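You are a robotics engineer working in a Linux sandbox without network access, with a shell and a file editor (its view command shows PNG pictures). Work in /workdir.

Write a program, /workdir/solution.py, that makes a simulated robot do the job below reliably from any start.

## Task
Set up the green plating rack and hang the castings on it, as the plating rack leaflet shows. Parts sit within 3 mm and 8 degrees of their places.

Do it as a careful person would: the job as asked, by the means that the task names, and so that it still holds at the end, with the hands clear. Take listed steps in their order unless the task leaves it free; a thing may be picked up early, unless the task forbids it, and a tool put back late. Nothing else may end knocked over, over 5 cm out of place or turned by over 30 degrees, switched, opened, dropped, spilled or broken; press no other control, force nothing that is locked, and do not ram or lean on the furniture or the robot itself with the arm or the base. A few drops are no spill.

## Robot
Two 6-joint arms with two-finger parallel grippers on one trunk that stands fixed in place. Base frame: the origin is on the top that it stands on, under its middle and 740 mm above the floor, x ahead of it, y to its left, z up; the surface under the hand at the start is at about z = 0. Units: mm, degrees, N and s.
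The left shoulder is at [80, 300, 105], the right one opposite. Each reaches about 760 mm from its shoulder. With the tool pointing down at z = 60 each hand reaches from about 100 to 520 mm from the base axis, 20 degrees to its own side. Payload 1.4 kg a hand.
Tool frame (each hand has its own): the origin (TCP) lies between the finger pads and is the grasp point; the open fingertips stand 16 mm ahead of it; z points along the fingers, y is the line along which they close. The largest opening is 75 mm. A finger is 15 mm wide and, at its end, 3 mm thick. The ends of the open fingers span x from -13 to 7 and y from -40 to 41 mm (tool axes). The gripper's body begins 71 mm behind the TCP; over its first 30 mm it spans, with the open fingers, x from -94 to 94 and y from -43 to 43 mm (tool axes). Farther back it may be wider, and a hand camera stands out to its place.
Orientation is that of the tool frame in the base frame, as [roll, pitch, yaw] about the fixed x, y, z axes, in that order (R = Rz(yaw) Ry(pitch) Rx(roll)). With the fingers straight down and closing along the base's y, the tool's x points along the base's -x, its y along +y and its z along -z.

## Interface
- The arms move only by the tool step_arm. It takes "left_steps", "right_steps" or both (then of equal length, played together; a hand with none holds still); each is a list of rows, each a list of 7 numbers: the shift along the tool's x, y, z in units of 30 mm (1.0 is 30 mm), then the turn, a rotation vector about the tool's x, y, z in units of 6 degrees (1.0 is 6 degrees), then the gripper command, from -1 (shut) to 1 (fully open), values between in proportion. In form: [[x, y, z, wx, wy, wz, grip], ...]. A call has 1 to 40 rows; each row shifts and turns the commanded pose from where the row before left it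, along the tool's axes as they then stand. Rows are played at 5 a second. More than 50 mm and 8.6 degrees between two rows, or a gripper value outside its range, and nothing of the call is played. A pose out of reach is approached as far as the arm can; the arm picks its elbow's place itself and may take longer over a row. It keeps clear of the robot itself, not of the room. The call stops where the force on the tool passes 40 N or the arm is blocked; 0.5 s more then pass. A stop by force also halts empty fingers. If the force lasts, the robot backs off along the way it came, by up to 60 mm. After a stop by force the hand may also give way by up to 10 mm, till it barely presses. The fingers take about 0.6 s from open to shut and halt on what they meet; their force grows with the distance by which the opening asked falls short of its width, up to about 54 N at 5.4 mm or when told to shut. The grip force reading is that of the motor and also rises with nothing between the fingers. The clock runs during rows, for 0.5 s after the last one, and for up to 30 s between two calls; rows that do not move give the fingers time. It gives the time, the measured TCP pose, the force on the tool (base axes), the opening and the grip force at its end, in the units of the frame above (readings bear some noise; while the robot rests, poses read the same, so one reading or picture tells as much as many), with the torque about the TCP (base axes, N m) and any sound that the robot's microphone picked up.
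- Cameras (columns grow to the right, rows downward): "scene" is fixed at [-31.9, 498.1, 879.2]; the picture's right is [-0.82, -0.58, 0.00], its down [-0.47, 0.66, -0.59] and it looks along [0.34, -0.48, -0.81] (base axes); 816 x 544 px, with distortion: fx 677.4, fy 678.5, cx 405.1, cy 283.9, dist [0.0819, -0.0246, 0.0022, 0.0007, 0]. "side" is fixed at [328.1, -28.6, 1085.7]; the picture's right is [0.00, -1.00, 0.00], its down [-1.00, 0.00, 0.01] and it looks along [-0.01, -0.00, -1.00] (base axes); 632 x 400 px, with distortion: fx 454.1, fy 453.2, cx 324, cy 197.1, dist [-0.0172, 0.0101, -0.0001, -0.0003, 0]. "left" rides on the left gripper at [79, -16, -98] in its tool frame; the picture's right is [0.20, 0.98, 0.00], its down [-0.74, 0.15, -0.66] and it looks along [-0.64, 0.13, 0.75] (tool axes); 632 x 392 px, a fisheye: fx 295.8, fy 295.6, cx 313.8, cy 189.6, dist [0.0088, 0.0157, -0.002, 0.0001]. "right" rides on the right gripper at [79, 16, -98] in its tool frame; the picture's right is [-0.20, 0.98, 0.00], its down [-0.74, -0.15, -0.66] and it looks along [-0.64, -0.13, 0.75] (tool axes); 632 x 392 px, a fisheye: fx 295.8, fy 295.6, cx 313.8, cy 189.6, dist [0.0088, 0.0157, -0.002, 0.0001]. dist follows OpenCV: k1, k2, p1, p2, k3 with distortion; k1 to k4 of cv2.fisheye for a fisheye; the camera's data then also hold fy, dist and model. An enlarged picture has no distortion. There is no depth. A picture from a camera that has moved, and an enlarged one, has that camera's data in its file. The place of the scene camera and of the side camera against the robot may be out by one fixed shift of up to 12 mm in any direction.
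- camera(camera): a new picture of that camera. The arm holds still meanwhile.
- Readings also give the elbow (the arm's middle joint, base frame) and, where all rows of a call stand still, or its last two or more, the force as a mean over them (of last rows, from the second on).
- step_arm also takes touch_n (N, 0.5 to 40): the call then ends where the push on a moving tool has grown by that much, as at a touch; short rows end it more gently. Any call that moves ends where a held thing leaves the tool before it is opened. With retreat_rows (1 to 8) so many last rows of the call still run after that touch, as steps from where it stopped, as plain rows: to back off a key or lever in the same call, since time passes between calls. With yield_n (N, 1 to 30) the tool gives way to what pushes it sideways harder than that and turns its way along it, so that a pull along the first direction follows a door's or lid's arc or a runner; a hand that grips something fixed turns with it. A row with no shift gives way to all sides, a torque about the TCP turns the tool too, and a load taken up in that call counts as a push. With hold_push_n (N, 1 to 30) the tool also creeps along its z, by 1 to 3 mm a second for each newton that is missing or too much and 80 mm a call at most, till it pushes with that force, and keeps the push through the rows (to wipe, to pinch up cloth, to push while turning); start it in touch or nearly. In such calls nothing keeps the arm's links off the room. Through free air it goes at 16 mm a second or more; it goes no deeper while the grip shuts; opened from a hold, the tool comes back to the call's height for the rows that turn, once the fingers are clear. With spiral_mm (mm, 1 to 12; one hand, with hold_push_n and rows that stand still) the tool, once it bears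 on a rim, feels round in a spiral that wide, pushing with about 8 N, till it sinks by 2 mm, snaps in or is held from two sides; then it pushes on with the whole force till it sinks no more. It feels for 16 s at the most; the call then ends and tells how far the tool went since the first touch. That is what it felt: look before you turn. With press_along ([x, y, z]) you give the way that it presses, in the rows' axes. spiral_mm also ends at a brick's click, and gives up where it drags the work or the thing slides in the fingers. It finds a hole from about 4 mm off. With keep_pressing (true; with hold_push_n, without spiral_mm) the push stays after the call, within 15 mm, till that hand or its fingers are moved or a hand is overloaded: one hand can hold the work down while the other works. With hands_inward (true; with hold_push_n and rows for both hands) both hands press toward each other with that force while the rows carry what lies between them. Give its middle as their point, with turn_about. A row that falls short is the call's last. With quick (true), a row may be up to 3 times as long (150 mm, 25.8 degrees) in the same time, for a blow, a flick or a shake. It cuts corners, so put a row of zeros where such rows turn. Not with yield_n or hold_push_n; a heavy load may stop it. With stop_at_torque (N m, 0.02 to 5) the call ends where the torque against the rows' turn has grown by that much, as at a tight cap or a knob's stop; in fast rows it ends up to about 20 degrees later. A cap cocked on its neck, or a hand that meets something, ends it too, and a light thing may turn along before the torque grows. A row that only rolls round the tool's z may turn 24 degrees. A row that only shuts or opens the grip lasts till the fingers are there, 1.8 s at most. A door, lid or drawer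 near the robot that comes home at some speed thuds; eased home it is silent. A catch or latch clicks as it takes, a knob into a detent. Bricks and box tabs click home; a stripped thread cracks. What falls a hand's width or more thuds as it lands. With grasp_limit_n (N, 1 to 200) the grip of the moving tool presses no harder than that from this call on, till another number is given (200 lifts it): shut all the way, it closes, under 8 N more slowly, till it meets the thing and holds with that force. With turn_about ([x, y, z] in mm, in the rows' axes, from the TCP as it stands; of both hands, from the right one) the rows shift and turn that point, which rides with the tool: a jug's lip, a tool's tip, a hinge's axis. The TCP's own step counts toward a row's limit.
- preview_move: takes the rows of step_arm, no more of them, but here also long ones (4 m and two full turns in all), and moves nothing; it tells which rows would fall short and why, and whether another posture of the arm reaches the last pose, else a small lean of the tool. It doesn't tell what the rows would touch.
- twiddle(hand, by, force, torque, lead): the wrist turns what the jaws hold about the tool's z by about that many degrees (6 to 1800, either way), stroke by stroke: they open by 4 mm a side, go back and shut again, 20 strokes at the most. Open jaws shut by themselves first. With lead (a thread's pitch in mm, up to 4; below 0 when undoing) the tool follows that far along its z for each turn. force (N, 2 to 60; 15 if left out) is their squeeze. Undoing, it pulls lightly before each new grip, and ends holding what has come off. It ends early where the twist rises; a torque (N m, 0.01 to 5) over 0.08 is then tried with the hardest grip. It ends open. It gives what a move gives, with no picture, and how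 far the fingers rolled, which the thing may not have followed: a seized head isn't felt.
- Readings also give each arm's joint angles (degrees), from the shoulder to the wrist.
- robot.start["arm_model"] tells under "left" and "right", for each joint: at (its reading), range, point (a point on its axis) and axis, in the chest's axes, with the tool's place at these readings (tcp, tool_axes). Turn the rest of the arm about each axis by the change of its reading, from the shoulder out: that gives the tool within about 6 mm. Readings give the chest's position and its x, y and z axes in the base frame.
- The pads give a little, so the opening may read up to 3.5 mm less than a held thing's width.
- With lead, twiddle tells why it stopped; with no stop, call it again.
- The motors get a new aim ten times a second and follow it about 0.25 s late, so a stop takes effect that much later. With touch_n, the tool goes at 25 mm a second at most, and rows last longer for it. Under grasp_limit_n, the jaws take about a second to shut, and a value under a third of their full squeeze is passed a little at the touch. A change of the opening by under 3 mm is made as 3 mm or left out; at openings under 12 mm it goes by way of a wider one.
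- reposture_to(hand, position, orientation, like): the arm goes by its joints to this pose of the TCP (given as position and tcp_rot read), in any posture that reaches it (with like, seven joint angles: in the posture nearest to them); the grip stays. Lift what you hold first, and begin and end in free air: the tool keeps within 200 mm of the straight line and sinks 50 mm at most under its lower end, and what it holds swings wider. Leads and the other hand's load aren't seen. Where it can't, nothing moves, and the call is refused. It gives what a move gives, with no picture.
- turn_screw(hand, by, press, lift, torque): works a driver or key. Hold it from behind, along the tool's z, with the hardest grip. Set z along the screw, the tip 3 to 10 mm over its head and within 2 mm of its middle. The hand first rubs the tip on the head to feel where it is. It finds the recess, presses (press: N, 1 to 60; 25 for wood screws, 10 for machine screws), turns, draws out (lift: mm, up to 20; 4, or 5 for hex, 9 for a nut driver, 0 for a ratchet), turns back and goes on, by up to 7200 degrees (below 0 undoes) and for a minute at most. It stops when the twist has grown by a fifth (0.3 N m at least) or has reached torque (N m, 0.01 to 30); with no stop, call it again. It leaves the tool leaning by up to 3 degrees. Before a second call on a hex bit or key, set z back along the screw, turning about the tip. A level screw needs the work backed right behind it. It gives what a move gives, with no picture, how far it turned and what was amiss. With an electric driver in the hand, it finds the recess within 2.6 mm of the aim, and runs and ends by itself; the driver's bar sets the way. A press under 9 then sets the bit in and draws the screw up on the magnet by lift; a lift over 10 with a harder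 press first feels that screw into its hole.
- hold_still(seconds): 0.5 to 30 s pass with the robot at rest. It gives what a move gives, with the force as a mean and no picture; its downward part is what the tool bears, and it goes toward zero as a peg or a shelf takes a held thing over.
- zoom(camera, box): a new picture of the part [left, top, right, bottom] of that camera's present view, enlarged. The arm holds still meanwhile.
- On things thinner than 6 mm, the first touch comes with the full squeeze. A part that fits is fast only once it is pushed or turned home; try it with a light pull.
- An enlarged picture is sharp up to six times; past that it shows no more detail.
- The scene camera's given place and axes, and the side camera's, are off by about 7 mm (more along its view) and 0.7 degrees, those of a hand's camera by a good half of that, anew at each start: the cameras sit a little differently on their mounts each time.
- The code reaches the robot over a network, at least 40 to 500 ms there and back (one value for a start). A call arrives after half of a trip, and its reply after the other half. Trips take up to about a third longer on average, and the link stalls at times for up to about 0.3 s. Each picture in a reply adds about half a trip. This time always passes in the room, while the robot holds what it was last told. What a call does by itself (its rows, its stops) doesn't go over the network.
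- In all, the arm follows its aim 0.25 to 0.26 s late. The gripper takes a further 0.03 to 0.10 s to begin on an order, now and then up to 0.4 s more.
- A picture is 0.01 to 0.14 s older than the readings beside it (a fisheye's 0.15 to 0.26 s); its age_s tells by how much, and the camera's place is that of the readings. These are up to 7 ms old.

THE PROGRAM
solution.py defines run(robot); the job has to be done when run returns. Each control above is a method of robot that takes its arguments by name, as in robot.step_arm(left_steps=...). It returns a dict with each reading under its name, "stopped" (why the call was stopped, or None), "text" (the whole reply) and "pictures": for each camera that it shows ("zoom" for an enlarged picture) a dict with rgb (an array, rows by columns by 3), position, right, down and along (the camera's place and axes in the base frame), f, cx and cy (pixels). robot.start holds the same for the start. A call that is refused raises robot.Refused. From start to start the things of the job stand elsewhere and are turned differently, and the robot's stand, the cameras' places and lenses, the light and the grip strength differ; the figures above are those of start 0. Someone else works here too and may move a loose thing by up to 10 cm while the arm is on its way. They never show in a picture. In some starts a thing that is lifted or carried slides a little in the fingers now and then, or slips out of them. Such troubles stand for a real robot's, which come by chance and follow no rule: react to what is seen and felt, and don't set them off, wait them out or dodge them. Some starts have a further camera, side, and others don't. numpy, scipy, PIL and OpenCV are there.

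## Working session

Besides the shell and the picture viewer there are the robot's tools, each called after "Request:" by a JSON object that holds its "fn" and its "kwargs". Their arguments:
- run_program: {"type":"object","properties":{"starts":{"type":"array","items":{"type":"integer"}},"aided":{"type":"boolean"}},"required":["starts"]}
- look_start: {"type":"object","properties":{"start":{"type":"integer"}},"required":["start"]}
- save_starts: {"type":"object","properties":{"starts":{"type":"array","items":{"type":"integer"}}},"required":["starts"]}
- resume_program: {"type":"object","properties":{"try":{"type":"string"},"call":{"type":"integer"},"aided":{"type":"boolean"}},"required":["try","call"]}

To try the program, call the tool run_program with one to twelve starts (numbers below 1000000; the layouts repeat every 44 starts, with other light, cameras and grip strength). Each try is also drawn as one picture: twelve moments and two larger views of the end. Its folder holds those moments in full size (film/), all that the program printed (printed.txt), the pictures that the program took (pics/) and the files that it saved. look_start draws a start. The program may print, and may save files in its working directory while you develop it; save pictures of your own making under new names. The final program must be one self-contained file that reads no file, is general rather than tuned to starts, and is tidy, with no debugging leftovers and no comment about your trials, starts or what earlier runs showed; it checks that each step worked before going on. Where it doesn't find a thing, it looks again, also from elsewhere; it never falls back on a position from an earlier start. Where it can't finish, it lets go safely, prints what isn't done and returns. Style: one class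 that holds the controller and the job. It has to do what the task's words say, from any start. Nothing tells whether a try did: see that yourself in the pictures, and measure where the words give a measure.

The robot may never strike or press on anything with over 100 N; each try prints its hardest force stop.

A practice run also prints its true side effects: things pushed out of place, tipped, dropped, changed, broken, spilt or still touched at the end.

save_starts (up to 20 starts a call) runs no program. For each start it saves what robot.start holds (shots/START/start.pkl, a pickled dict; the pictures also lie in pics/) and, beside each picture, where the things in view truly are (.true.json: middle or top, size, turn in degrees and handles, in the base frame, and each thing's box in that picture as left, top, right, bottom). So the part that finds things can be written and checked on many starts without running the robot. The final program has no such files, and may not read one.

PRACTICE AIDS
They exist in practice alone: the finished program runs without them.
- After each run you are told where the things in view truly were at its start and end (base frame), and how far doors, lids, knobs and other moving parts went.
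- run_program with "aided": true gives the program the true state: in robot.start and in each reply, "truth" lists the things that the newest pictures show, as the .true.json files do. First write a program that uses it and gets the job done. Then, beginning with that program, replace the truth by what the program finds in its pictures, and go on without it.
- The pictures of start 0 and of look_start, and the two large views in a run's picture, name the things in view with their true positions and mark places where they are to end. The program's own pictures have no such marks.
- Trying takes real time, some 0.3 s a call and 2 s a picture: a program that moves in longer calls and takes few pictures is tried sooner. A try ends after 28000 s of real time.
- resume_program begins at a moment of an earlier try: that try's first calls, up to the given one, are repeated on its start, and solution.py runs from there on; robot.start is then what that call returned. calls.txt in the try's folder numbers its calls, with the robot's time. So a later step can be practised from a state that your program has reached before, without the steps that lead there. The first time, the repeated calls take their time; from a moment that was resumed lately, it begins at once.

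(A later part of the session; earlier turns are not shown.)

View /workdir/m.png

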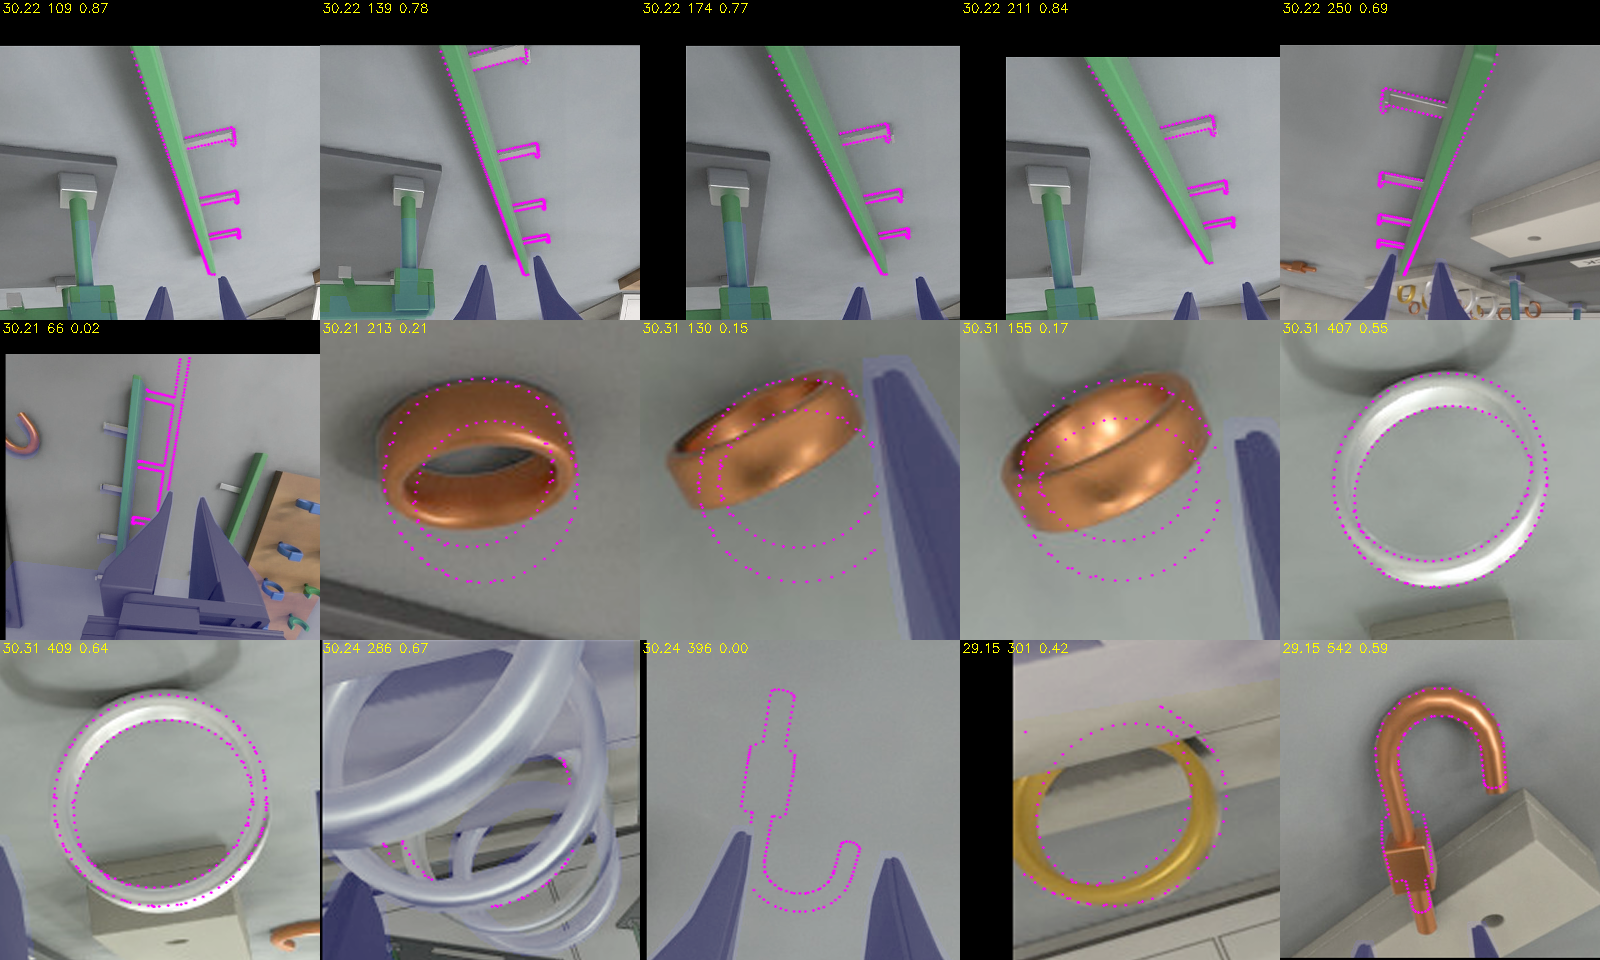

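```bash
cd /workdir && cat > e1.py <<'E'
from ed import *
span("        hidden, ray = self.masked_for(view, thing), unit(near","        if not found or abs((found.pose - thing.pose)",
'''        hidden = self.masked_for(view, thing)
        turns = {'bar': [.4, .4, doubt / 2], 'hook': [1, 1, 2 * doubt]}.get(thing.kind, [.2] * 3)
        around = [frame(*shift) @ thing.pose for shift in itertools.product((-2.5 * doubt, 0, 2.5 * doubt), repeat=3)]
        searches = [([thing.pose], [doubt, doubt, doubt / 2, *turns]), (around, [1.25 * doubt] * 3 + [1, 1, 2 * doubt])]
        found = likeliest((best_fit(view, shape, *search, hidden) for search in searches), shape.colour)
''')
rep('''                if room < -1.5 and (on_rack or room < -7 or self.gap(balls * [1, 1, 1, .8], others, [ignored], 0.) < -1.5):
                    break
''','''                if room < least and (on_rack or room < least - 5.5 or self.gap(balls * [1, 1, 1, .8], others, [ignored], 0.) < least):
                    break
''')
rep('''        best = None
        for tool, cost in sorted(zip''','''        best, least = None, -1.5 - self.daring * (not on_rack)
        for tool, cost in sorted(zip''')
rep('''        plan = not self.in_doubt and self.plan(seat)
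        if not plan:
            self.survey()
            plan = self.plan(seat)
''','''        self.daring = 0.
        plan = not self.in_doubt and self.plan(seat)
        if not plan:
            self.survey()
            while not (plan := self.plan(seat)) and self.daring < 6:
                self.daring += 2
''')
rep("        self.arm_room = 30.\n","        self.arm_room = 30.\n        self.daring = 0.  # how much of its margins a hand may use up to get at a part in a narrow place\n")
rep('''    def attempt(self, step''','''    def unload(self, arm):
        """Lets go of a part that cannot be carried to a free place, as low as there is room to go."""
        others, tool = self.robot_balls([self.other(arm)]), self.tool_pose(arm)
        path = (self.solve(arm, frame(z=-down) @ tool) for down in range(5, 400, 5))
        path = list(itertools.takewhile(lambda q: leeway(q) > 0 and self.gaps_at(arm, q, others, False).min() > 0, path))
        if path:
            self.drive(arm, path, 10., free=False)
        self.let_go(arm)

    def attempt(self, step''')
rep('''            self.attempt(self.free_hand, arm, tries=4)
''','''            if not self.attempt(self.free_hand, arm, tries=4) and arm.held:
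                self.attempt(self.unload, arm)
''')
rep("except (Setback, self.robot.Refused) as setback:\n                print(setback)\n        return False","except (Setback, self.robot.Refused, *FAILED_MEASURES) as setback:\n                print(setback)\n        return False")
rep("ATTEMPTS = 12\n","ATTEMPTS = 12\nFAILED_MEASURES = (ArithmeticError, IndexError, ValueError, cv2.error)  # what a picture without a measurable thing may raise\n")
rep("def print(*a): L('PRINT',*a)","def print(*a): L('PRINT',*a,'CRASH '+traceback.format_exc() if isinstance(a[0],FAILED_MEASURES) else '')")
E
python3 e1.py; cat > a26.py <<'E'
from fake import *
D=load(sys.argv[1]);j=object.__new__(Fake);vars(j).update(D['st']);j.robot=Rb();j.tag='x';j.n=j.bad=0;j.rng=np.random.default_rng(0)
s=next(s for s in j.seats if not s.thing);s.attempts=0
for j.daring in (0,2,4,6):
    p=PlatingRackJob.plan(j,s);print(j.daring,p and (p.arm.name,[g is p.grasp for g in SHIFTING_GRASPS[s.kind]].index(True),round(p.cost),p.via is not None and p.via[:3,3]))
E
python3 a26.py 30.25; sed -i 's/if not p: pickle/if not p and s.daring>=6: pickle/' fake.py
```

```text
0 None
2 ('left', 54, 42, array([215. , 280. ,   6.5]))
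4 ('left', 54, 42, array([215. , 280. ,   6.5]))
6 ('left', 54, 42, array([215. , 280. ,   6.5]))
```

```bash
cd /workdir && sed -i 's/NOSIDE=False/NOSIDE=True/' t.py && ./mk.sh && python3 chk.py; cp -r src old/src_031
```

```text
2294 solution.py
undefined set() unused set()
{'setback'} unused {'_'}
```

Request:
{"fn": "run_program", "kwargs": {"starts": [25,3,4,5], "aided": true}}

```text
start 25: the program ran to its end; ended at 2338 s after 993 calls; force stops 1, the hardest at 40 N; side effects: rack bar is still touched; rack medium hoop is still touched; picture: runs/031_start25/film.png
truly, at the start (base frame, mm): plating rack frame middle [340.0, 90.0, 108.0], turned -90.0 degrees; pronged bar middle [279.0, 262.0, 9.0], turned -1.0 degrees; pronged bar middle [268.0, 318.0, 9.0], turned -2.0 degrees; pronged bar middle [227.0, 400.0, 9.0], turned -16.0 degrees; cast ring middle [419.0, -131.0, 12.0], turned 46.0 degrees; cast ring middle [93.0, -54.0, 12.0], turned 47.0 degrees; cast ring middle [414.0, -193.0, 12.0], turned 178.0 degrees; cast ring middle [351.0, -261.0, 12.0], turned 157.0 degrees; cast medium hoop middle [217.0, -143.0, 20.0], turned -85.0 degrees; cast medium hoop middle [257.0, -139.0, 20.0], turned -85.0 degrees; cast medium hoop middle [296.0, -136.0, 20.0], turned -85.0 degrees; cast medium hoop middle [336.0, -133.0, 20.0], turned -85.0 degrees; cast large hoop middle [212.0, -87.0, 23.0], turned -85.0 degrees; cast large hoop middle [252.0, -84.0, 23.0], turned -85.0 degrees; cast large hoop middle [292.0, -80.0, 23.0], turned -85.0 degrees; cast large hoop middle [332.0, -77.0, 23.0], turned -85.0 degrees
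truly, at the end (base frame, mm): plating rack frame middle [338.0, 89.0, 108.0], turned -91.0 degrees; pronged bar middle [267.0, 91.0, 71.0], turned -91.0 degrees; pronged bar middle [357.0, 89.0, 171.0], turned -91.0 degrees; pronged bar middle [-23.0, 445.0, 146.0], turned 30.0 degrees; cast ring middle [349.0, 11.0, 155.0], turned -79.0 degrees; cast ring middle [369.0, 170.0, 9.0], turned -165.0 degrees; cast ring middle [368.0, -59.0, 4.0], turned 72.0 degrees; cast ring middle [360.0, 116.0, 155.0], turned 90.0 degrees; cast medium hoop middle [48.0, 472.0, 153.0], turned 53.0 degrees; cast medium hoop middle [5.0, 448.0, 139.0], turned 18.0 degrees; cast medium hoop middle [-82.0, 397.0, 112.0], turned 78.0 degrees; cast medium hoop middle [-38.0, 422.0, 125.0], turned 17.0 degrees; cast large hoop middle [266.0, 168.0, 48.0], turned -91.0 degrees; cast large hoop middle [261.0, 12.0, 48.0], turned -92.0 degrees; cast large hoop middle [259.0, 65.0, 48.0], turned -92.0 degrees; cast large hoop middle [261.0, 116.0, 48.0], turned 91.0 degrees
                                              ^^^^^^^^^^^^^^^^^^^^^^^^
KeyError: 'enough'

b1.0/0 b- b0.8/2 r- r4.9/2 r- r5.3/7 m- m- m- m- l0.7/3 l3.2/1 l4.1/3 l5.2/3 h- h-

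start 3: the program ran to its end; ended at 64 s after 39 calls; force stops 0; side effects: none; picture: runs/031_start3/film.png
truly, at the start (base frame, mm): plating rack frame middle [330.0, 107.0, 108.0], turned -91.0 degrees; pronged bar middle [233.0, 267.0, 9.0], turned 1.0 degrees; pronged bar middle [328.0, 318.0, 9.0], turned 0.0 degrees; pronged bar middle [363.0, 376.0, 9.0], turned 7.0 degrees; cast ring middle [347.0, -239.0, 12.0], turned -121.0 degrees; cast ring middle [418.0, -107.0, 12.0], turned -85.0 degrees; cast ring middle [106.0, -70.0, 12.0], turned -178.0 degrees; cast ring middle [108.0, 48.0, 12.0], turned -13.0 degrees; cast medium hoop middle [246.0, -121.0, 20.0], turned -93.0 degrees; cast medium hoop middle [286.0, -123.0, 20.0], turned -93.0 degrees; cast medium hoop middle [326.0, -125.0, 20.0], turned -93.0 degrees; cast medium hoop middle [366.0, -127.0, 20.0], turned -93.0 degrees; cast large hoop middle [249.0, -65.0, 23.0], turned -93.0 degrees; cast large hoop middle [289.0, -67.0, 23.0], turned -93.0 degrees; cast large hoop middle [329.0, -69.0, 23.0], turned -93.0 degrees; cast large hoop middle [369.0, -71.0, 23.0], turned -93.0 degrees
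truly, at the end (base frame, mm): plating rack frame middle [330.0, 107.0, 108.0], turned -91.0 degrees; pronged bar middle [233.0, 267.0, 9.0], turned 1.0 degrees; pronged bar middle [328.0, 318.0, 9.0], turned 0.0 degrees; pronged bar middle [363.0, 376.0, 9.0], turned 7.0 degrees; cast ring middle [347.0, -239.0, 12.0], turned -121.0 degrees; cast ring middle [418.0, -107.0, 12.0], turned -85.0 degrees; cast ring middle [106.0, -70.0, 12.0], turned -178.0 degrees; cast ring middle [108.0, 48.0, 12.0], turned -13.0 degrees; cast medium hoop middle [246.0, -121.0, 20.0], turned -93.0 degrees; cast medium hoop middle [286.0, -123.0, 20.0], turned -93.0 degrees; cast medium hoop middle [326.0, -125.0, 20.0], turned -93.0 degrees; cast medium hoop middle [366.0, -127.0, 20.0], turned -93.0 degrees; cast large hoop middle [249.0, -65.0, 23.0], turned -93.0 degrees; cast large hoop middle [289.0, -67.0, 23.0], turned -93.0 degrees; cast large hoop middle [329.0, -69.0, 23.0], turned -93.0 degrees; cast large hoop middle [369.0, -71.0, 23.0], turned -93.0 degrees
b- b- b- r- r- r- r- m- m- m- m- l- l- l- l- h- h-

start 4: the program ran to its end; ended at 55 s after 39 calls; force stops 0; side effects: none; picture: runs/031_start4/film.png
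truly, at the start (base frame, mm): plating rack frame middle [329.0, 105.0, 108.0], turned -91.0 degrees; pronged bar middle [286.0, 298.0, 9.0], turned -6.0 degrees; pronged bar middle [280.0, 427.0, 9.0], turned -4.0 degrees; pronged bar middle [277.0, 367.0, 9.0], turned 1.0 degrees; cast ring middle [430.0, -181.0, 12.0], turned 131.0 degrees; cast ring middle [206.0, -34.0, 12.0], turned -60.0 degrees; cast ring middle [230.0, -253.0, 12.0], turned 158.0 degrees; cast ring middle [425.0, -46.0, 12.0], turned 8.0 degrees; cast medium hoop middle [255.0, -191.0, 20.0], turned -83.0 degrees; cast medium hoop middle [295.0, -186.0, 20.0], turned -83.0 degrees; cast medium hoop middle [335.0, -180.0, 20.0], turned -83.0 degrees; cast medium hoop middle [374.0, -175.0, 20.0], turned -83.0 degrees; cast large hoop middle [248.0, -135.0, 23.0], turned -83.0 degrees; cast large hoop middle [288.0, -130.0, 23.0], turned -83.0 degrees; cast large hoop middle [327.0, -125.0, 23.0], turned -83.0 degrees; cast large hoop middle [367.0, -120.0, 23.0], turned -83.0 degrees
truly, at the end (base frame, mm): plating rack frame middle [329.0, 105.0, 108.0], turned -91.0 degrees; pronged bar middle [286.0, 298.0, 9.0], turned -6.0 degrees; pronged bar middle [280.0, 427.0, 9.0], turned -4.0 degrees; pronged bar middle [277.0, 367.0, 9.0], turned 1.0 degrees; cast ring middle [430.0, -181.0, 12.0], turned 131.0 degrees; cast ring middle [206.0, -34.0, 12.0], turned -60.0 degrees; cast ring middle [230.0, -253.0, 12.0], turned 158.0 degrees; cast ring middle [425.0, -46.0, 12.0], turned 8.0 degrees; cast medium hoop middle [255.0, -191.0, 20.0], turned -83.0 degrees; cast medium hoop middle [295.0, -186.0, 20.0], turned -83.0 degrees; cast medium hoop middle [335.0, -180.0, 20.0], turned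 -83.0 degrees; cast medium hoop middle [374.0, -175.0, 20.0], turned -83.0 degrees; cast large hoop middle [248.0, -135.0, 23.0], turned -83.0 degrees; cast large hoop middle [288.0, -130.0, 23.0], turned -83.0 degrees; cast large hoop middle [327.0, -125.0, 23.0], turned -83.0 degrees; cast large hoop middle [367.0, -120.0, 23.0], turned -83.0 degrees
b- b- b- r- r- r- r- m- m- m- m- l- l- l- l- h- h-

start 5: the program ran to its end; ended at 57 s after 39 calls; force stops 0; side effects: none; picture: runs/031_start5/film.png
truly, at the start (base frame, mm): plating rack frame middle [367.0, 85.0, 108.0], turned -92.0 degrees; pronged bar middle [393.0, 256.0, 9.0], turned -175.0 degrees; pronged bar middle [263.0, 324.0, 9.0], turned 2.0 degrees; pronged bar middle [450.0, 404.0, 9.0], turned 174.0 degrees; cast ring middle [239.0, -228.0, 12.0], turned -157.0 degrees; cast ring middle [461.0, -271.0, 12.0], turned 84.0 degrees; cast ring middle [429.0, -308.0, 12.0], turned -90.0 degrees; cast ring middle [291.0, -256.0, 12.0], turned -158.0 degrees; cast medium hoop middle [301.0, -145.0, 20.0], turned -91.0 degrees; cast medium hoop middle [341.0, -146.0, 20.0], turned -91.0 degrees; cast medium hoop middle [381.0, -147.0, 20.0], turned -91.0 degrees; cast medium hoop middle [421.0, -148.0, 20.0], turned -91.0 degrees; cast large hoop middle [302.0, -89.0, 23.0], turned -91.0 degrees; cast large hoop middle [342.0, -90.0, 23.0], turned -91.0 degrees; cast large hoop middle [382.0, -91.0, 23.0], turned -91.0 degrees; cast large hoop middle [422.0, -92.0, 23.0], turned -91.0 degrees
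truly, at the end (base frame, mm): plating rack frame middle [367.0, 85.0, 108.0], turned -92.0 degrees; pronged bar middle [393.0, 256.0, 9.0], turned -175.0 degrees; pronged bar middle [263.0, 324.0, 9.0], turned 2.0 degrees; pronged bar middle [450.0, 404.0, 9.0], turned 174.0 degrees; cast ring middle [239.0, -228.0, 12.0], turned -157.0 degrees; cast ring middle [461.0, -271.0, 12.0], turned 84.0 degrees; cast ring middle [429.0, -308.0, 12.0], turned -90.0 degrees; cast ring middle [291.0, -256.0, 12.0], turned -158.0 degrees; cast medium hoop middle [301.0, -145.0, 20.0], turned -91.0 degrees; cast medium hoop middle [341.0, -146.0, 20.0], turned -91.0 degrees; cast medium hoop middle [381.0, -147.0, 20.0], turned -91.0 degrees; cast medium hoop middle [421.0, -148.0, 20.0], turned -91.0 degrees; cast large hoop middle [302.0, -89.0, 23.0], turned -91.0 degrees; cast large hoop middle [342.0, -90.0, 23.0], turned -91.0 degrees; cast large hoop middle [382.0, -91.0, 23.0], turned -91.0 degrees; cast large hoop middle [422.0, -92.0, 23.0], turned -91.0 degrees
b- b- b- r- r- r- r- m- m- m- m- l- l- l- l- h- h-
```

```bash
cd /workdir && for s in 3 4 5; do ./lg.sh 31.$s | grep -E "fit#|PRINT" | head -4 | cut -c1-120; done; ./sm.sh 31.25 60 3500
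```

```text
[2] fit#0 fingers dark .85 n191 [-6.04 -1.11 1.96 .27 .05 -.]
[5] fit#1 fingers dark .69 n191 [1.77 -2.57 -2.7 -.06 -.01 .06]
[10] fit#2 find_rack frame v4scene .20 n213 [380.6 76.5 -10.1 136.8]
[13] fit#3 find_rack frame v6scene .35 n489 [468.1 -114.9 7.5 -175.6]
[2] fit#0 fingers dark .91 n183 [3.22 -1.31 0 -.16 .1 .16]
[5] fit#1 fingers dark .75 n189 [-2.13 .78 -.05 -.01 .01 -.08]
[10] fit#2 find_rack frame v4scene .27 n108 [358.1 104 -7.2 134.]
[13] fit#3 find_rack frame v6scene .98 n132 [320.4 124.8 -3.5 -1.]
[2] fit#0 fingers dark .68 n194 [-7.84 4.48 11.25 .11 .02 -.1]
[5] fit#1 fingers dark .72 n189 [-4.11 -.99 2.6 -.11 -.04 .07]
[10] fit#2 find_rack frame v4scene .21 n319 [455 60.5 -8.2 151.9]
[13] fit#3 find_rack frame v6scene .19 n240 [477.4 48.7 -4 155.9]
[115] -> left [275 330 9.] via (([305., 280., 9.]), 120) 11.; [129] TOUCH -3.0 [.4 .5 3 .2 -.2 .1]; [141] the bar does not go into its seat ; [146] TOUCH -1.0 [0 .2 1.2 -.1 -.1 .1]; [279] -> right [419 -133 12.] via (([440., -200., 12.]), 30); [292] TOUCH -2.6 [-.2 .5 2.6 -.2 0 -.]; [400] -> right [216 -141 20.] via (([215., -280., 15.]), 90); [414] TOUCH -1.6 [-.3 -.3 1.6 .1 .2 .]; [512] the large does not go into its seat ; [516] TOUCH 2.9 [-1.1 -.6 -2.9 .5 .1 -.2]; [547] the fingers missed the large ; [578] the fingers missed the large ; [641] the fingers missed the large ; [676] text ['stopped in row 3 (left hand): the held thing le; [711] the fingers missed the large ; [712] text ['stopped in row 1 (left hand): the force on the ; [748] the fingers missed the large ; [804] shift_casting medium; [811] the fingers missed the medium ; [815] shift_casting medium; [823] the fingers missed the medium ; [828] shift_casting medium; [835] the fingers missed the medium ; [839] shift_casting medium; [847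] the fingers missed the medium ; [851] shift_casting medium; [858] the fingers missed the medium ; [862] shift_casting medium; [877] shift_casting medium; [884] text ['stopped in row 3 (left hand): the held thing le; [886] !! RACK MOVED [337.0, 89.0, 109.0] -91.0 1; [887] !! RACK MOVED [338.0, 89.0, 108.0] -91.0 0; [887] text ['heard: thud, thud']; [889] a bar has left its seat ; [889] a ring has left its seat ; [889] a ring has left its seat ; [889] a medium has left its seat ; [889] a medium has left its seat ; [889] a medium has left its seat ; [889] a medium has left its seat ; [993] no bar can be taken ;  if D.bad>MAXBAD or sum(len(a.bumps) for a in s.arms)>4: rai; KeyError: 'enough'; 
```

Request:
{"fn": "save_starts", "kwargs": {"starts": [45,90,135,180,445,886,4407,8808,44009,88010,440011,880012,57,102,147,192,237,282,327,372]}}

```text
shots/45: start.pkl, pics/000_scene.true.json, pics/000_right.true.json, pics/000_left.true.json, pics/000_side.true.json
shots/90: start.pkl, pics/000_scene.true.json, pics/000_right.true.json, pics/000_left.true.json, pics/000_side.true.json
shots/135: start.pkl, pics/000_scene.true.json, pics/000_right.true.json, pics/000_left.true.json, pics/000_side.true.json
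shots/180: start.pkl, pics/000_scene.true.json, pics/000_right.true.json, pics/000_left.true.json, pics/000_side.true.json
shots/445: start.pkl, pics/000_scene.true.json, pics/000_right.true.json, pics/000_left.true.json, pics/000_side.true.json
shots/886: start.pkl, pics/000_scene.true.json, pics/000_right.true.json, pics/000_left.true.json, pics/000_side.true.json
shots/4407: start.pkl, pics/000_scene.true.json, pics/000_right.true.json, pics/000_left.true.json, pics/000_side.true.json
shots/8808: start.pkl, pics/000_scene.true.json, pics/000_right.true.json, pics/000_left.true.json, pics/000_side.true.json
shots/44009: start.pkl, pics/000_scene.true.json, pics/000_right.true.json, pics/000_left.true.json, pics/000_side.true.json
shots/88010: start.pkl, pics/000_scene.true.json, pics/000_right.true.json, pics/000_left.true.json, pics/000_side.true.json
shots/440011: start.pkl, pics/000_scene.true.json, pics/000_right.true.json, pics/000_left.true.json, pics/000_side.true.json
shots/880012: start.pkl, pics/000_scene.true.json, pics/000_right.true.json, pics/000_left.true.json, pics/000_side.true.json
shots/57: start.pkl, pics/000_scene.true.json, pics/000_right.true.json, pics/000_left.true.json, pics/000_side.true.json
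shots/102: start.pkl, pics/000_scene.true.json, pics/000_right.true.json, pics/000_left.true.json, pics/000_side.true.json
shots/147: start.pkl, pics/000_scene.true.json, pics/000_right.true.json, pics/000_left.true.json, pics/000_side.true.json
shots/192: start.pkl, pics/000_scene.true.json, pics/000_right.true.json, pics/000_left.true.json, pics/000_side.true.json
shots/237: start.pkl, pics/000_scene.true.json, pics/000_right.true.json, pics/000_left.true.json, pics/000_side.true.json
shots/282: start.pkl, pics/000_scene.true.json, pics/000_right.true.json, pics/000_left.true.json, pics/000_side.true.json
shots/327: start.pkl, pics/000_scene.true.json, pics/000_right.true.json, pics/000_left.true.json, pics/000_side.true.json
shots/372: start.pkl, pics/000_scene.true.json, pics/000_right.true.json, pics/000_left.true.json, pics/000_side.true.json
```

```bash
cd /workdir && ./w.sh 31.25 490 715 200 | grep -E "part large|is \[|PRINT|\] ->|grip 0|text|BLOCK|find_tray (pale|tray)|identify large.*\.[6-9]. n|held large|CORRECT" | cut -c1-130 | head -64
```

```text
[491] fit#334 held large hoop .73 n179 [.36 -.05 -.04 -.01 0 .]
[492] settle 1 [-2.7 .6 2 .1 .1 .2] -> [0 1 -.3 .1 .1 .1] F [-1.1, -2.3, 1.1]
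[495] fit#338 held large hoop .66 n160 [.3 -.09 .56 0 0 .]
[495] settle 0 [-.5 -.7 .4 -.1 .2 -.1] -> [-.5 -.7 .4 -.1 .2 -.1] F [-1.0, .2, 1.8]
[496] settle 0 [0 -.1 .2 -.2 0 .1] -> [0 -.1 .2 -.2 0 .1] F [-.4, .2, 1.7]
[500] -> left [292 -80 23.] grasp [-8 0 8 0 135 .] via False 4.6
[504] fit#344 part large hoop .82 n144 [294.5 -80.6 25.3 3.9]
[504] CORRECT left [284 -81 31.] [-2.2 .6 -2.5] [-.2 0 -.1]
[504] is [292.0, -81.0, 23.0, -85.0, 1]
[506] fit#345 part large hoop .64 n121 [294.1 -81.4 25.7 3.9]
[506] is [292.0, -81.0, 23.0, -85.0, 1]
[507] settle 0 [-.1 -.4 -.9 .1 .1 .2] -> [-.1 -.4 -.9 .1 .1 .2] F [-.3, -.8, 1.9]
[508] grip 0 34.6 
[512] fit#347 held large hoop .40 n173 [-1.38 -1.55 -.53 -.01 0 .]
[512] fit#348 held large hoop .34 n167 [-1.45 -1.07 -.4 -1.37 -2.05 .51]
[512] fit#349 held large hoop .58 n142 [-.06 -.59 1.6 -.86 -1.82 1.63]
[512] PRINT the large hoop does not go into its seat 
[514] settle 0 [.6 -.3 0 .2 -.1 .] -> [.6 -.3 0 .2 -.1 .] F [.4, 1.9, 2.2]
[523] fit#351 find_tray tray v191scene 1.00 n154 [276.4 -135.4 0 4.1]
[533] fit#362 find_tray tray v199scene 1.00 n116 [276.3 -135.5 0 4.1]
[537] fit#370 identify large hoop v203scene .81 n185 [223.5 250.8 3.2 -48.6]
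[540] -> left [223 251 3.] grasp [-13 0 4 0 118 .] via False 6.7
[543] fit#373 part large hoop .87 n213 [224.3 251.9 4.1 -48.4]
[543] CORRECT left [227 254 16.] [-.8 -1.1 -.9] [-.1 -.1 -.]
[543] is [218.0, 249.0, 4.0, -40.0, 90]
[545] fit#374 part large hoop .86 n213 [224.9 251.8 4.9 -47.4]
[545] is [218.0, 249.0, 4.0, -40.0, 90]
[546] settle 0 [.4 .6 .3 -.1 -.2 .2] -> [.4 .6 .3 -.1 -.2 .2] F [.0, -.5, 1.8]
[547] grip 0 .0 
[547] PRINT the fingers missed the large hoop 
[553] fit#376 find_tray tray v210scene 1.00 n154 [276.4 -135.4 0 4.1]
[564] fit#388 find_tray tray v219scene 1.00 n117 [276.3 -135.5 0 4.1]
[567] fit#394 identify large hoop v222scene .84 n179 [233.3 237.2 3.7 -47.8]
[571] -> left [233 237 4.] grasp [-13 0 4 0 118 .] via False 6.7
[574] fit#399 part large hoop .89 n218 [234.1 238.1 3.9 -47.5]
[574] CORRECT left [236 241 17.] [-.8 -.9 -.3] [-.1 -.1 -.]
[574] is [228.0, 236.0, 4.0, -41.0, 90]
[576] fit#400 part large hoop .87 n206 [234.8 238 4.5 -46.2]
[576] is [228.0, 236.0, 4.0, -41.0, 90]
[577] settle 0 [.2 .5 0 -.2 -.2 -.1] -> [.2 .5 0 -.2 -.2 -.1] F [.5, 1.1, 2.7]
[578] grip 0 .0 
[578] PRINT the fingers missed the large hoop 
[584] fit#402 find_tray tray v230scene 1.00 n154 [276.4 -135.4 0 4.1]
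[594] fit#413 find_tray tray v238scene 1.00 n117 [276.3 -135.4 0 4.1]
[601] fit#424 identify large hoop v245scene .81 n183 [240.3 242.4 3.5 -47.7]
[604] -> right [332 -79 23.] grasp [3 0 11 0 -165 .] via False 12.1
[608] fit#427 part large hoop .84 n134 [328.3 -78.3 23.6 4.2]
[608] CORRECT right [336 -80 34.] [4.2 -.4 -.8] [.3 0 -.1]
[608] is [332.0, -78.0, 23.0, -85.0, 1]
[610] fit#428 part large hoop .77 n165 [328.8 -77.5 23.6 4.2]
[610] is [332.0, -78.0, 23.0, -85.0, 1]
[612] settle 1 [.5 -.7 2.4 .1 .4 .3] -> [.7 -.5 .1 .1 .1 .3] F [3.1, .2, -.4]
[613] grip 0 34.6 
[618] fit#430 held large hoop .97 n118 [1.17 .3 -4.09 0 -.1 .]
[619] settle 0 [.6 -.7 0 -.1 -.2 -.] -> [.6 -.7 0 -.1 -.2 -.] F [-1.3, -6.8, -1.8]
[622] fit#433 held large hoop .95 n57 [-.09 .01 -.11 0 -.01 .]
[622] settle 0 [-.3 -.6 -1.2 -.4 -.1 .1] -> [-.3 -.6 -1.2 -.4 -.1 .1] F [-1.7, -6.1, -2.3]
[625] fit#437 held large hoop .95 n55 [-.16 -.15 .48 0 0 -.01]
[627] settle 2 [-1.2 -.4 1.5 -.1 .1 .2] -> [.1 .2 1 .1 -.4 -.1] F [-.3, 1.0, -.9]
[628] settle 0 [.1 -.2 -.1 .1 0 -.] -> [.1 -.2 -.1 .1 0 -.] F [.3, .2, 2.1]
[632] -> left [240 242 3.] grasp [-13 0 4 0 118 .] via False 12.8
[637] fit#443 part large hoop .89 n211 [242.2 243.7 4.4 -47.5]
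[637] CORRECT left [243 246 17.] [-1.9 -1.3 -1.] [-.2 -.1 -.]
[637] is [235.0, 241.0, 4.0, -24.0, 90]
```

```bash
cd /workdir && ./w.sh 31.25 660 890 200 | grep -E "REVIEW|PRINT|grip 0|text|BLOCK|gauged|shift_casting [a-z]+ hoop$|MOVED" | cut -c1-125 | head -60;  python3 v.py r31.25 s400 347 349 374 400
```

```text
[676] text ['stopped in row 3 (left hand): the held thing left the tool']
[676] PRINT the left arm stopped: stopped in row 3 (left hand): the held thing left the tool 
[711] grip 0 .0 
[711] PRINT the fingers missed the large hoop 
[712] text ['stopped in row 1 (left hand): the force on the tool passed its limit at 40 N']
[712] PRINT the left arm stopped: stopped in row 1 (left hand): the force on the tool passed its limit at 40 N 
[748] grip 0 .0 
[748] PRINT the fingers missed the large hoop 
[784] grip 0 34.6 
[804] fit#598 gauged_view green v362scene .98 n825 [1.24 .67 .9 .03 -.04 -.33]
[804] REVIEW medium hoop [2.7 -.1 -.] 0 yaw -0 s0.75 TRUE [2.4 0 .4 0 19.]
[804] REVIEW large hoop [-.1 .5 .] 2 yaw 0 s1.45 TRUE [-.6 1 -.6 2 25.]
[804] REVIEW large hoop [1.3 .4 .1] 1 yaw -0 s1.40 TRUE [1.4 0 -.6 -1 23.]
[804] REVIEW large hoop [1.2 .6 -.1] 2 yaw 1 s1.26 TRUE [.4 1 .4 1 7.]
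[804] REVIEW large hoop [.1 .5 -.] 1 yaw 0 s1.29 TRUE [.4 1 .4 2 30.]
[804] shift_casting medium hoop
[811] grip 0 8.4 
[811] PRINT the fingers missed the medium hoop 
[815] fit#616 gauged_view green v365scene .98 n822 [.33 -.71 .91 .02 -.03 -.38]
[815] REVIEW medium hoop [4.1 -.1 .1] 10 yaw -10 s0.80 TRUE [4.4 0 .4 -13 10.]
[815] REVIEW medium hoop [.7 -.5 .1] 1 yaw 1 s0.81 TRUE [.4 -1 -.6 0 6.]
[815] REVIEW medium hoop [-.2 -.3 .2] 1 yaw -1 s0.77 TRUE [.4 -1 -.6 0 6.]
[815] REVIEW medium hoop [-1.1 -.5 .1] 1 yaw -1 s0.78 TRUE [-.6 -1 -.6 -1 13.]
[815] shift_casting medium hoop
[823] grip 0 6.1 
[823] PRINT the fingers missed the medium hoop 
[828] fit#634 gauged_view green v368scene .98 n805 [.68 -.42 .88 .02 -.05 -.51]
[828] REVIEW medium hoop [4.9 -1 .2] 5 yaw 5 s0.76 TRUE [5.4 -1 .4 6 22.]
[828] REVIEW medium hoop [.3 -.6 .2] 1 yaw 1 s0.78 TRUE [.4 -1 -.6 1 5.]
[828] REVIEW medium hoop [0 -.5 .1] 1 yaw 1 s0.79 TRUE [.4 -1 -.6 1 5.]
[828] REVIEW medium hoop [-1.5 -.5 .1] 0 yaw -0 s0.79 TRUE [-1.6 -1 -.6 -1 14.]
[828] shift_casting medium hoop
[835] grip 0 9.1 
[835] PRINT the fingers missed the medium hoop 
[839] fit#652 gauged_view green v371scene .98 n818 [.38 -.75 .92 .02 -.05 -.46]
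[839] REVIEW medium hoop [4.2 -.6 .2] 6 yaw -6 s0.79 TRUE [4.4 -1 .4 -7 26.]
[839] REVIEW medium hoop [.5 -.5 .1] 1 yaw 1 s0.74 TRUE [.4 -1 -.6 1 4.]
[839] REVIEW medium hoop [-.5 -.3 .2] 1 yaw 1 s0.77 TRUE [.4 -1 -.6 1 4.]
[839] REVIEW medium hoop [-1.4 -.3 .1] 1 yaw -1 s0.77 TRUE [-1.6 -1 -.6 -1 14.]
[839] shift_casting medium hoop
[847] grip 0 4.6 
[847] PRINT the fingers missed the medium hoop 
[851] fit#670 gauged_view green v374scene .98 n810 [.39 -.86 .88 .02 -.03 -.49]
[851] REVIEW medium hoop [6.9 -.4 .2] 0 yaw -0 s0.76 TRUE [6.4 -1 .4 -17 82.]
[851] REVIEW medium hoop [-.2 -.2 .] 0 yaw 0 s0.80 TRUE [.4 -1 -.6 0 4.]
[851] REVIEW medium hoop [-.9 -.2 -.] 0 yaw 0 s0.81 TRUE [-.6 -1 -.6 0 3.]
[851] REVIEW medium hoop [-2.2 0 .] 2 yaw -2 s0.80 TRUE [-1.6 -1 -.6 -2 22.]
[851] shift_casting medium hoop
[858] grip 0 6.5 
[858] PRINT the fingers missed the medium hoop 
[862] fit#689 gauged_view green v377scene .98 n818 [.54 -.28 .87 .02 -.05 -.47]
[862] REVIEW medium hoop [6.3 -.3 .1] 6 yaw -6 s0.80 TRUE [6.4 0 .4 -17 66.]
[862] REVIEW medium hoop [-.6 -.1 .1] 0 yaw -0 s0.78 TRUE [-.6 0 -.6 0 3.]
[862] REVIEW medium hoop [-1.5 0 .1] 1 yaw -1 s0.84 TRUE [-.6 0 -.6 0 3.]
[862] REVIEW medium hoop [-2.5 .2 -.1] 2 yaw -2 s0.76 TRUE [-2.6 0 -.6 -2 22.]
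[862] shift_casting medium hoop
[870] grip 0 28.1 
[877] shift_casting medium hoop
[884] text ['stopped in row 3 (left hand): the held thing left the tool']
[884] PRINT the left arm stopped: stopped in row 3 (left hand): the held thing left the tool 
```

View /workdir/m.png

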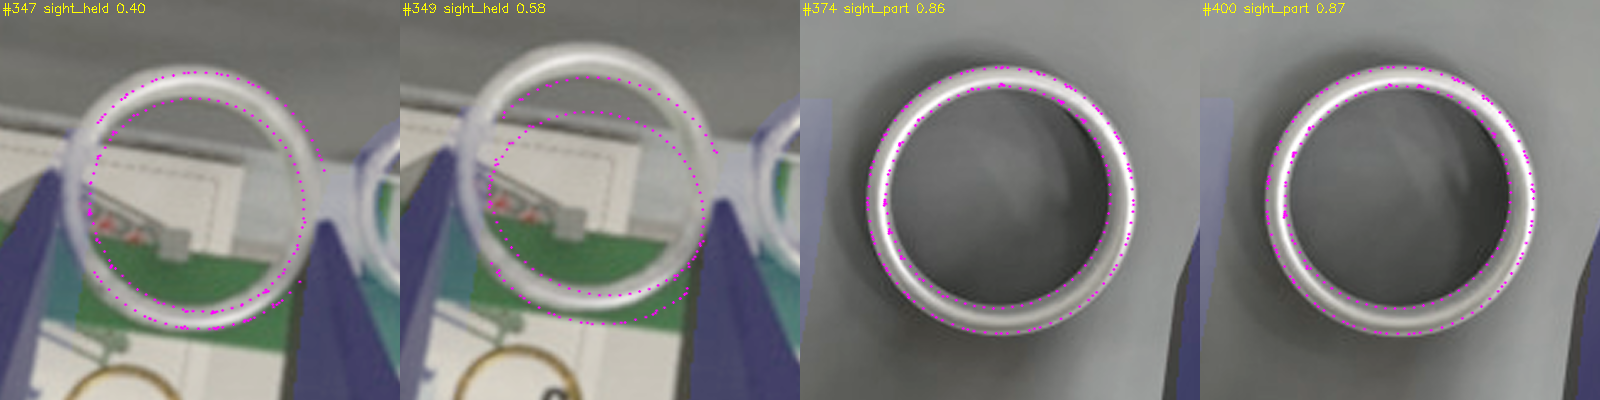

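```bash
cd /workdir && for r in 30.25 31.25; do ./lg.sh $r | grep -E "fingers dark" | cut -c1-100; done; ./w.sh 31.25 804 812 200 | cut -c1-130 | grep -v REVIEW; for r in 21 22 24 26 28 29 30 31; do ./lg.sh 30.$r | grep -E "fingers dark" | awk '{printf "%s %s %s %s %s| ", $5,$6,$7,$8,$9}'; echo; done; python3 v.py r31.25 s530 fingers 338
```

```text
[2] fit#0 fingers dark .09 n190 [-2.71 -3.2 -.8 -.02 0 .14]
[5] fit#1 fingers dark .65 n193 [-4.78 -2.12 2.68 .05 .03 -.01]
[13] fit#3 fingers dark .25 n190 [-2.62 -2.62 -.07 -.09 -.03 .14]
[16] fit#5 fingers dark .31 n191 [-2.83 -3.28 -2.55 -.02 -.01 .14]
[19] fit#7 fingers dark .23 n191 [-2.83 -3.26 -2.17 0 0 .1]
[22] fit#9 fingers dark .22 n188 [-2.56 -3.18 -2.05 -.04 -.02 .15]
[25] fit#11 fingers dark .30 n189 [-2.95 -3.29 -1.83 .11 -.03 .]
[29] fit#13 fingers dark .59 n190 [-.21 -.02 .14 0 .05 .04]
[32] fit#15 fingers dark .37 n189 [-.24 -.08 .61 .01 .05 .15]
[35] fit#17 fingers dark .40 n192 [-.11 -.15 .42 .11 .05 -.04]
[38] fit#19 fingers dark .58 n188 [-.15 -.09 .45 .04 .06 -.01]
[41] fit#21 fingers dark .31 n186 [-.18 -.03 .79 0 .06 .05]
[2] fit#0 fingers dark .09 n190 [-2.71 -3.2 -.8 -.02 0 .14]
[5] fit#1 fingers dark .65 n193 [-4.78 -2.12 2.68 .05 .03 -.01]
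[12] fit#3 fingers dark .22 n190 [-2.59 -2.63 .18 -.09 -.03 .16]
[15] fit#5 fingers dark .12 n189 [-2.99 -3.18 -.38 .12 -.06 -.05]
[18] fit#7 fingers dark .16 n192 [-2.75 -3.26 -1.95 .01 -.01 .1]
[21] fit#9 fingers dark .33 n191 [-2.76 -3.36 -2.44 -.03 0 .1]
[24] fit#11 fingers dark .24 n188 [-2.91 -3.31 -1.7 .11 -.04 .01]
[28] fit#13 fingers dark .63 n193 [-.17 -.03 .02 .02 .03 .02]
[31] fit#15 fingers dark .39 n191 [-.15 -.03 .52 .03 .06 .07]
[34] fit#17 fingers dark .46 n192 [.01 -.08 .22 .05 .06 .]
[37] fit#19 fingers dark .59 n194 [-.05 -.05 .37 .02 .06 .]
[40] fit#21 fingers dark .50 n191 [-.02 .04 .21 .02 .03 .05]
[804] fit#598 gauged_view green v362scene .98 n825 [1.24 .67 .9 .03 -.04 -.33]
[804] shift_casting medium hoop
[804] pick left medium hoop 
[805] travel left
[807] fit#614 rack green .71 n458 [.53 2.17 -1.46 -.09 .34 .24]
[809] fit#615 rack green .74 n381 [-.48 -.31 -1.34 -.04 .33 -.03]
[810] settle 0 [-.3 -.3 -.3 .3 .1 -.1] -> [-.3 -.3 -.3 .3 .1 -.1] F [-1.4, -1.2, 2.5]
[811] grip 0 8.4 
[811] !! pick the fingers missed the medium hoop
[811] !! shift_casting the fingers missed the medium hoop
[811] PRINT the fingers missed the medium hoop 
[811] recover
[812] grip 40.0 40.3 
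.91 n182 [-.79 -.96 6.1| .66 n189 [-.8 -4.03 1.78| .87 n181 [-.02 -.05 .25| .89 n181 [-.13 .01 .2| .68 n189 [-.02 -.03 .38| .49 n190 [-.21 -.1 .66| .52 n190 [-.12 -.14 .49| .52 n188 [-.07 -.03 .31| .58 n187 [.03 -.05 .49| 
.89 n186 [-7.27 .39 9.45| .75 n186 [1.05 -.22 1.91| .73 n184 [-.13 .02 .66| .69 n183 [-.22 .08 .36| .83 n184 [-.07 -.09 .96| .69 n185 [-.06 -.04 .33| 
.91 n185 [-4.33 -1.92 2.93| .82 n190 [1.88 -.66 -1.74| .88 n187 [-.04 .04 .37| .83 n183 [-.07 .02 .34| .88 n187 [.04 -.03 .07| .78 n190 [-.02 -.04 .21| 
.90 n188 [1.13 3.09 1.44| .79 n190 [.82 -.02 -.92| .84 n192 [-.03 .12 .67| .83 n189 [-.04 .01 .09| .87 n188 [.08 -.03 .3| .77 n190 [-.03 0 .35| 
.90 n189 [-.07 .8 .09| .75 n186 [-5.37 -1.32 5.32| .91 n188 [.03 .01 .19| .85 n191 [.01 .03 .08| .72 n187 [-.14 -.06 .16| .87 n186 [-.01 -.01 .31| 
.89 n187 [4.95 1.31 -2.46| .75 n190 [2.67 -1.57 -2.43| .87 n188 [.12 .01 .18| .77 n191 [.02 0 .48| .57 n191 [-.14 -.21 .87| .78 n189 [.12 0 .33| .55 n189 [-.07 -.03 .67| .73 n189 [.07 -.04 .37| 
.89 n187 [1.64 .28 -.66| .72 n190 [-2.86 -5.56 2.26| .86 n188 [.03 .02 .26| .76 n188 [-.06 .06 .17| .79 n189 [-.08 -.12 .77| .52 n190 [-.1 0 .29| .59 n192 [-.13 -.06 .55| .66 n189 [-.13 -.02 .6| 
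.79 n189 [-2.06 -.5 6.51| .87 n192 [-10.41 2.98 8.66| .45 n185 [-.14 .11 1.12| .56 n185 [-.21 .06 .44| .64 n187 [-.16 0 .49| .47 n186 [.01 .04 .52| .50 n182 [0 .03 .26| .78 n191 [-.14 .02 .3| .84 n189 [-.1 .02 .41| 
```

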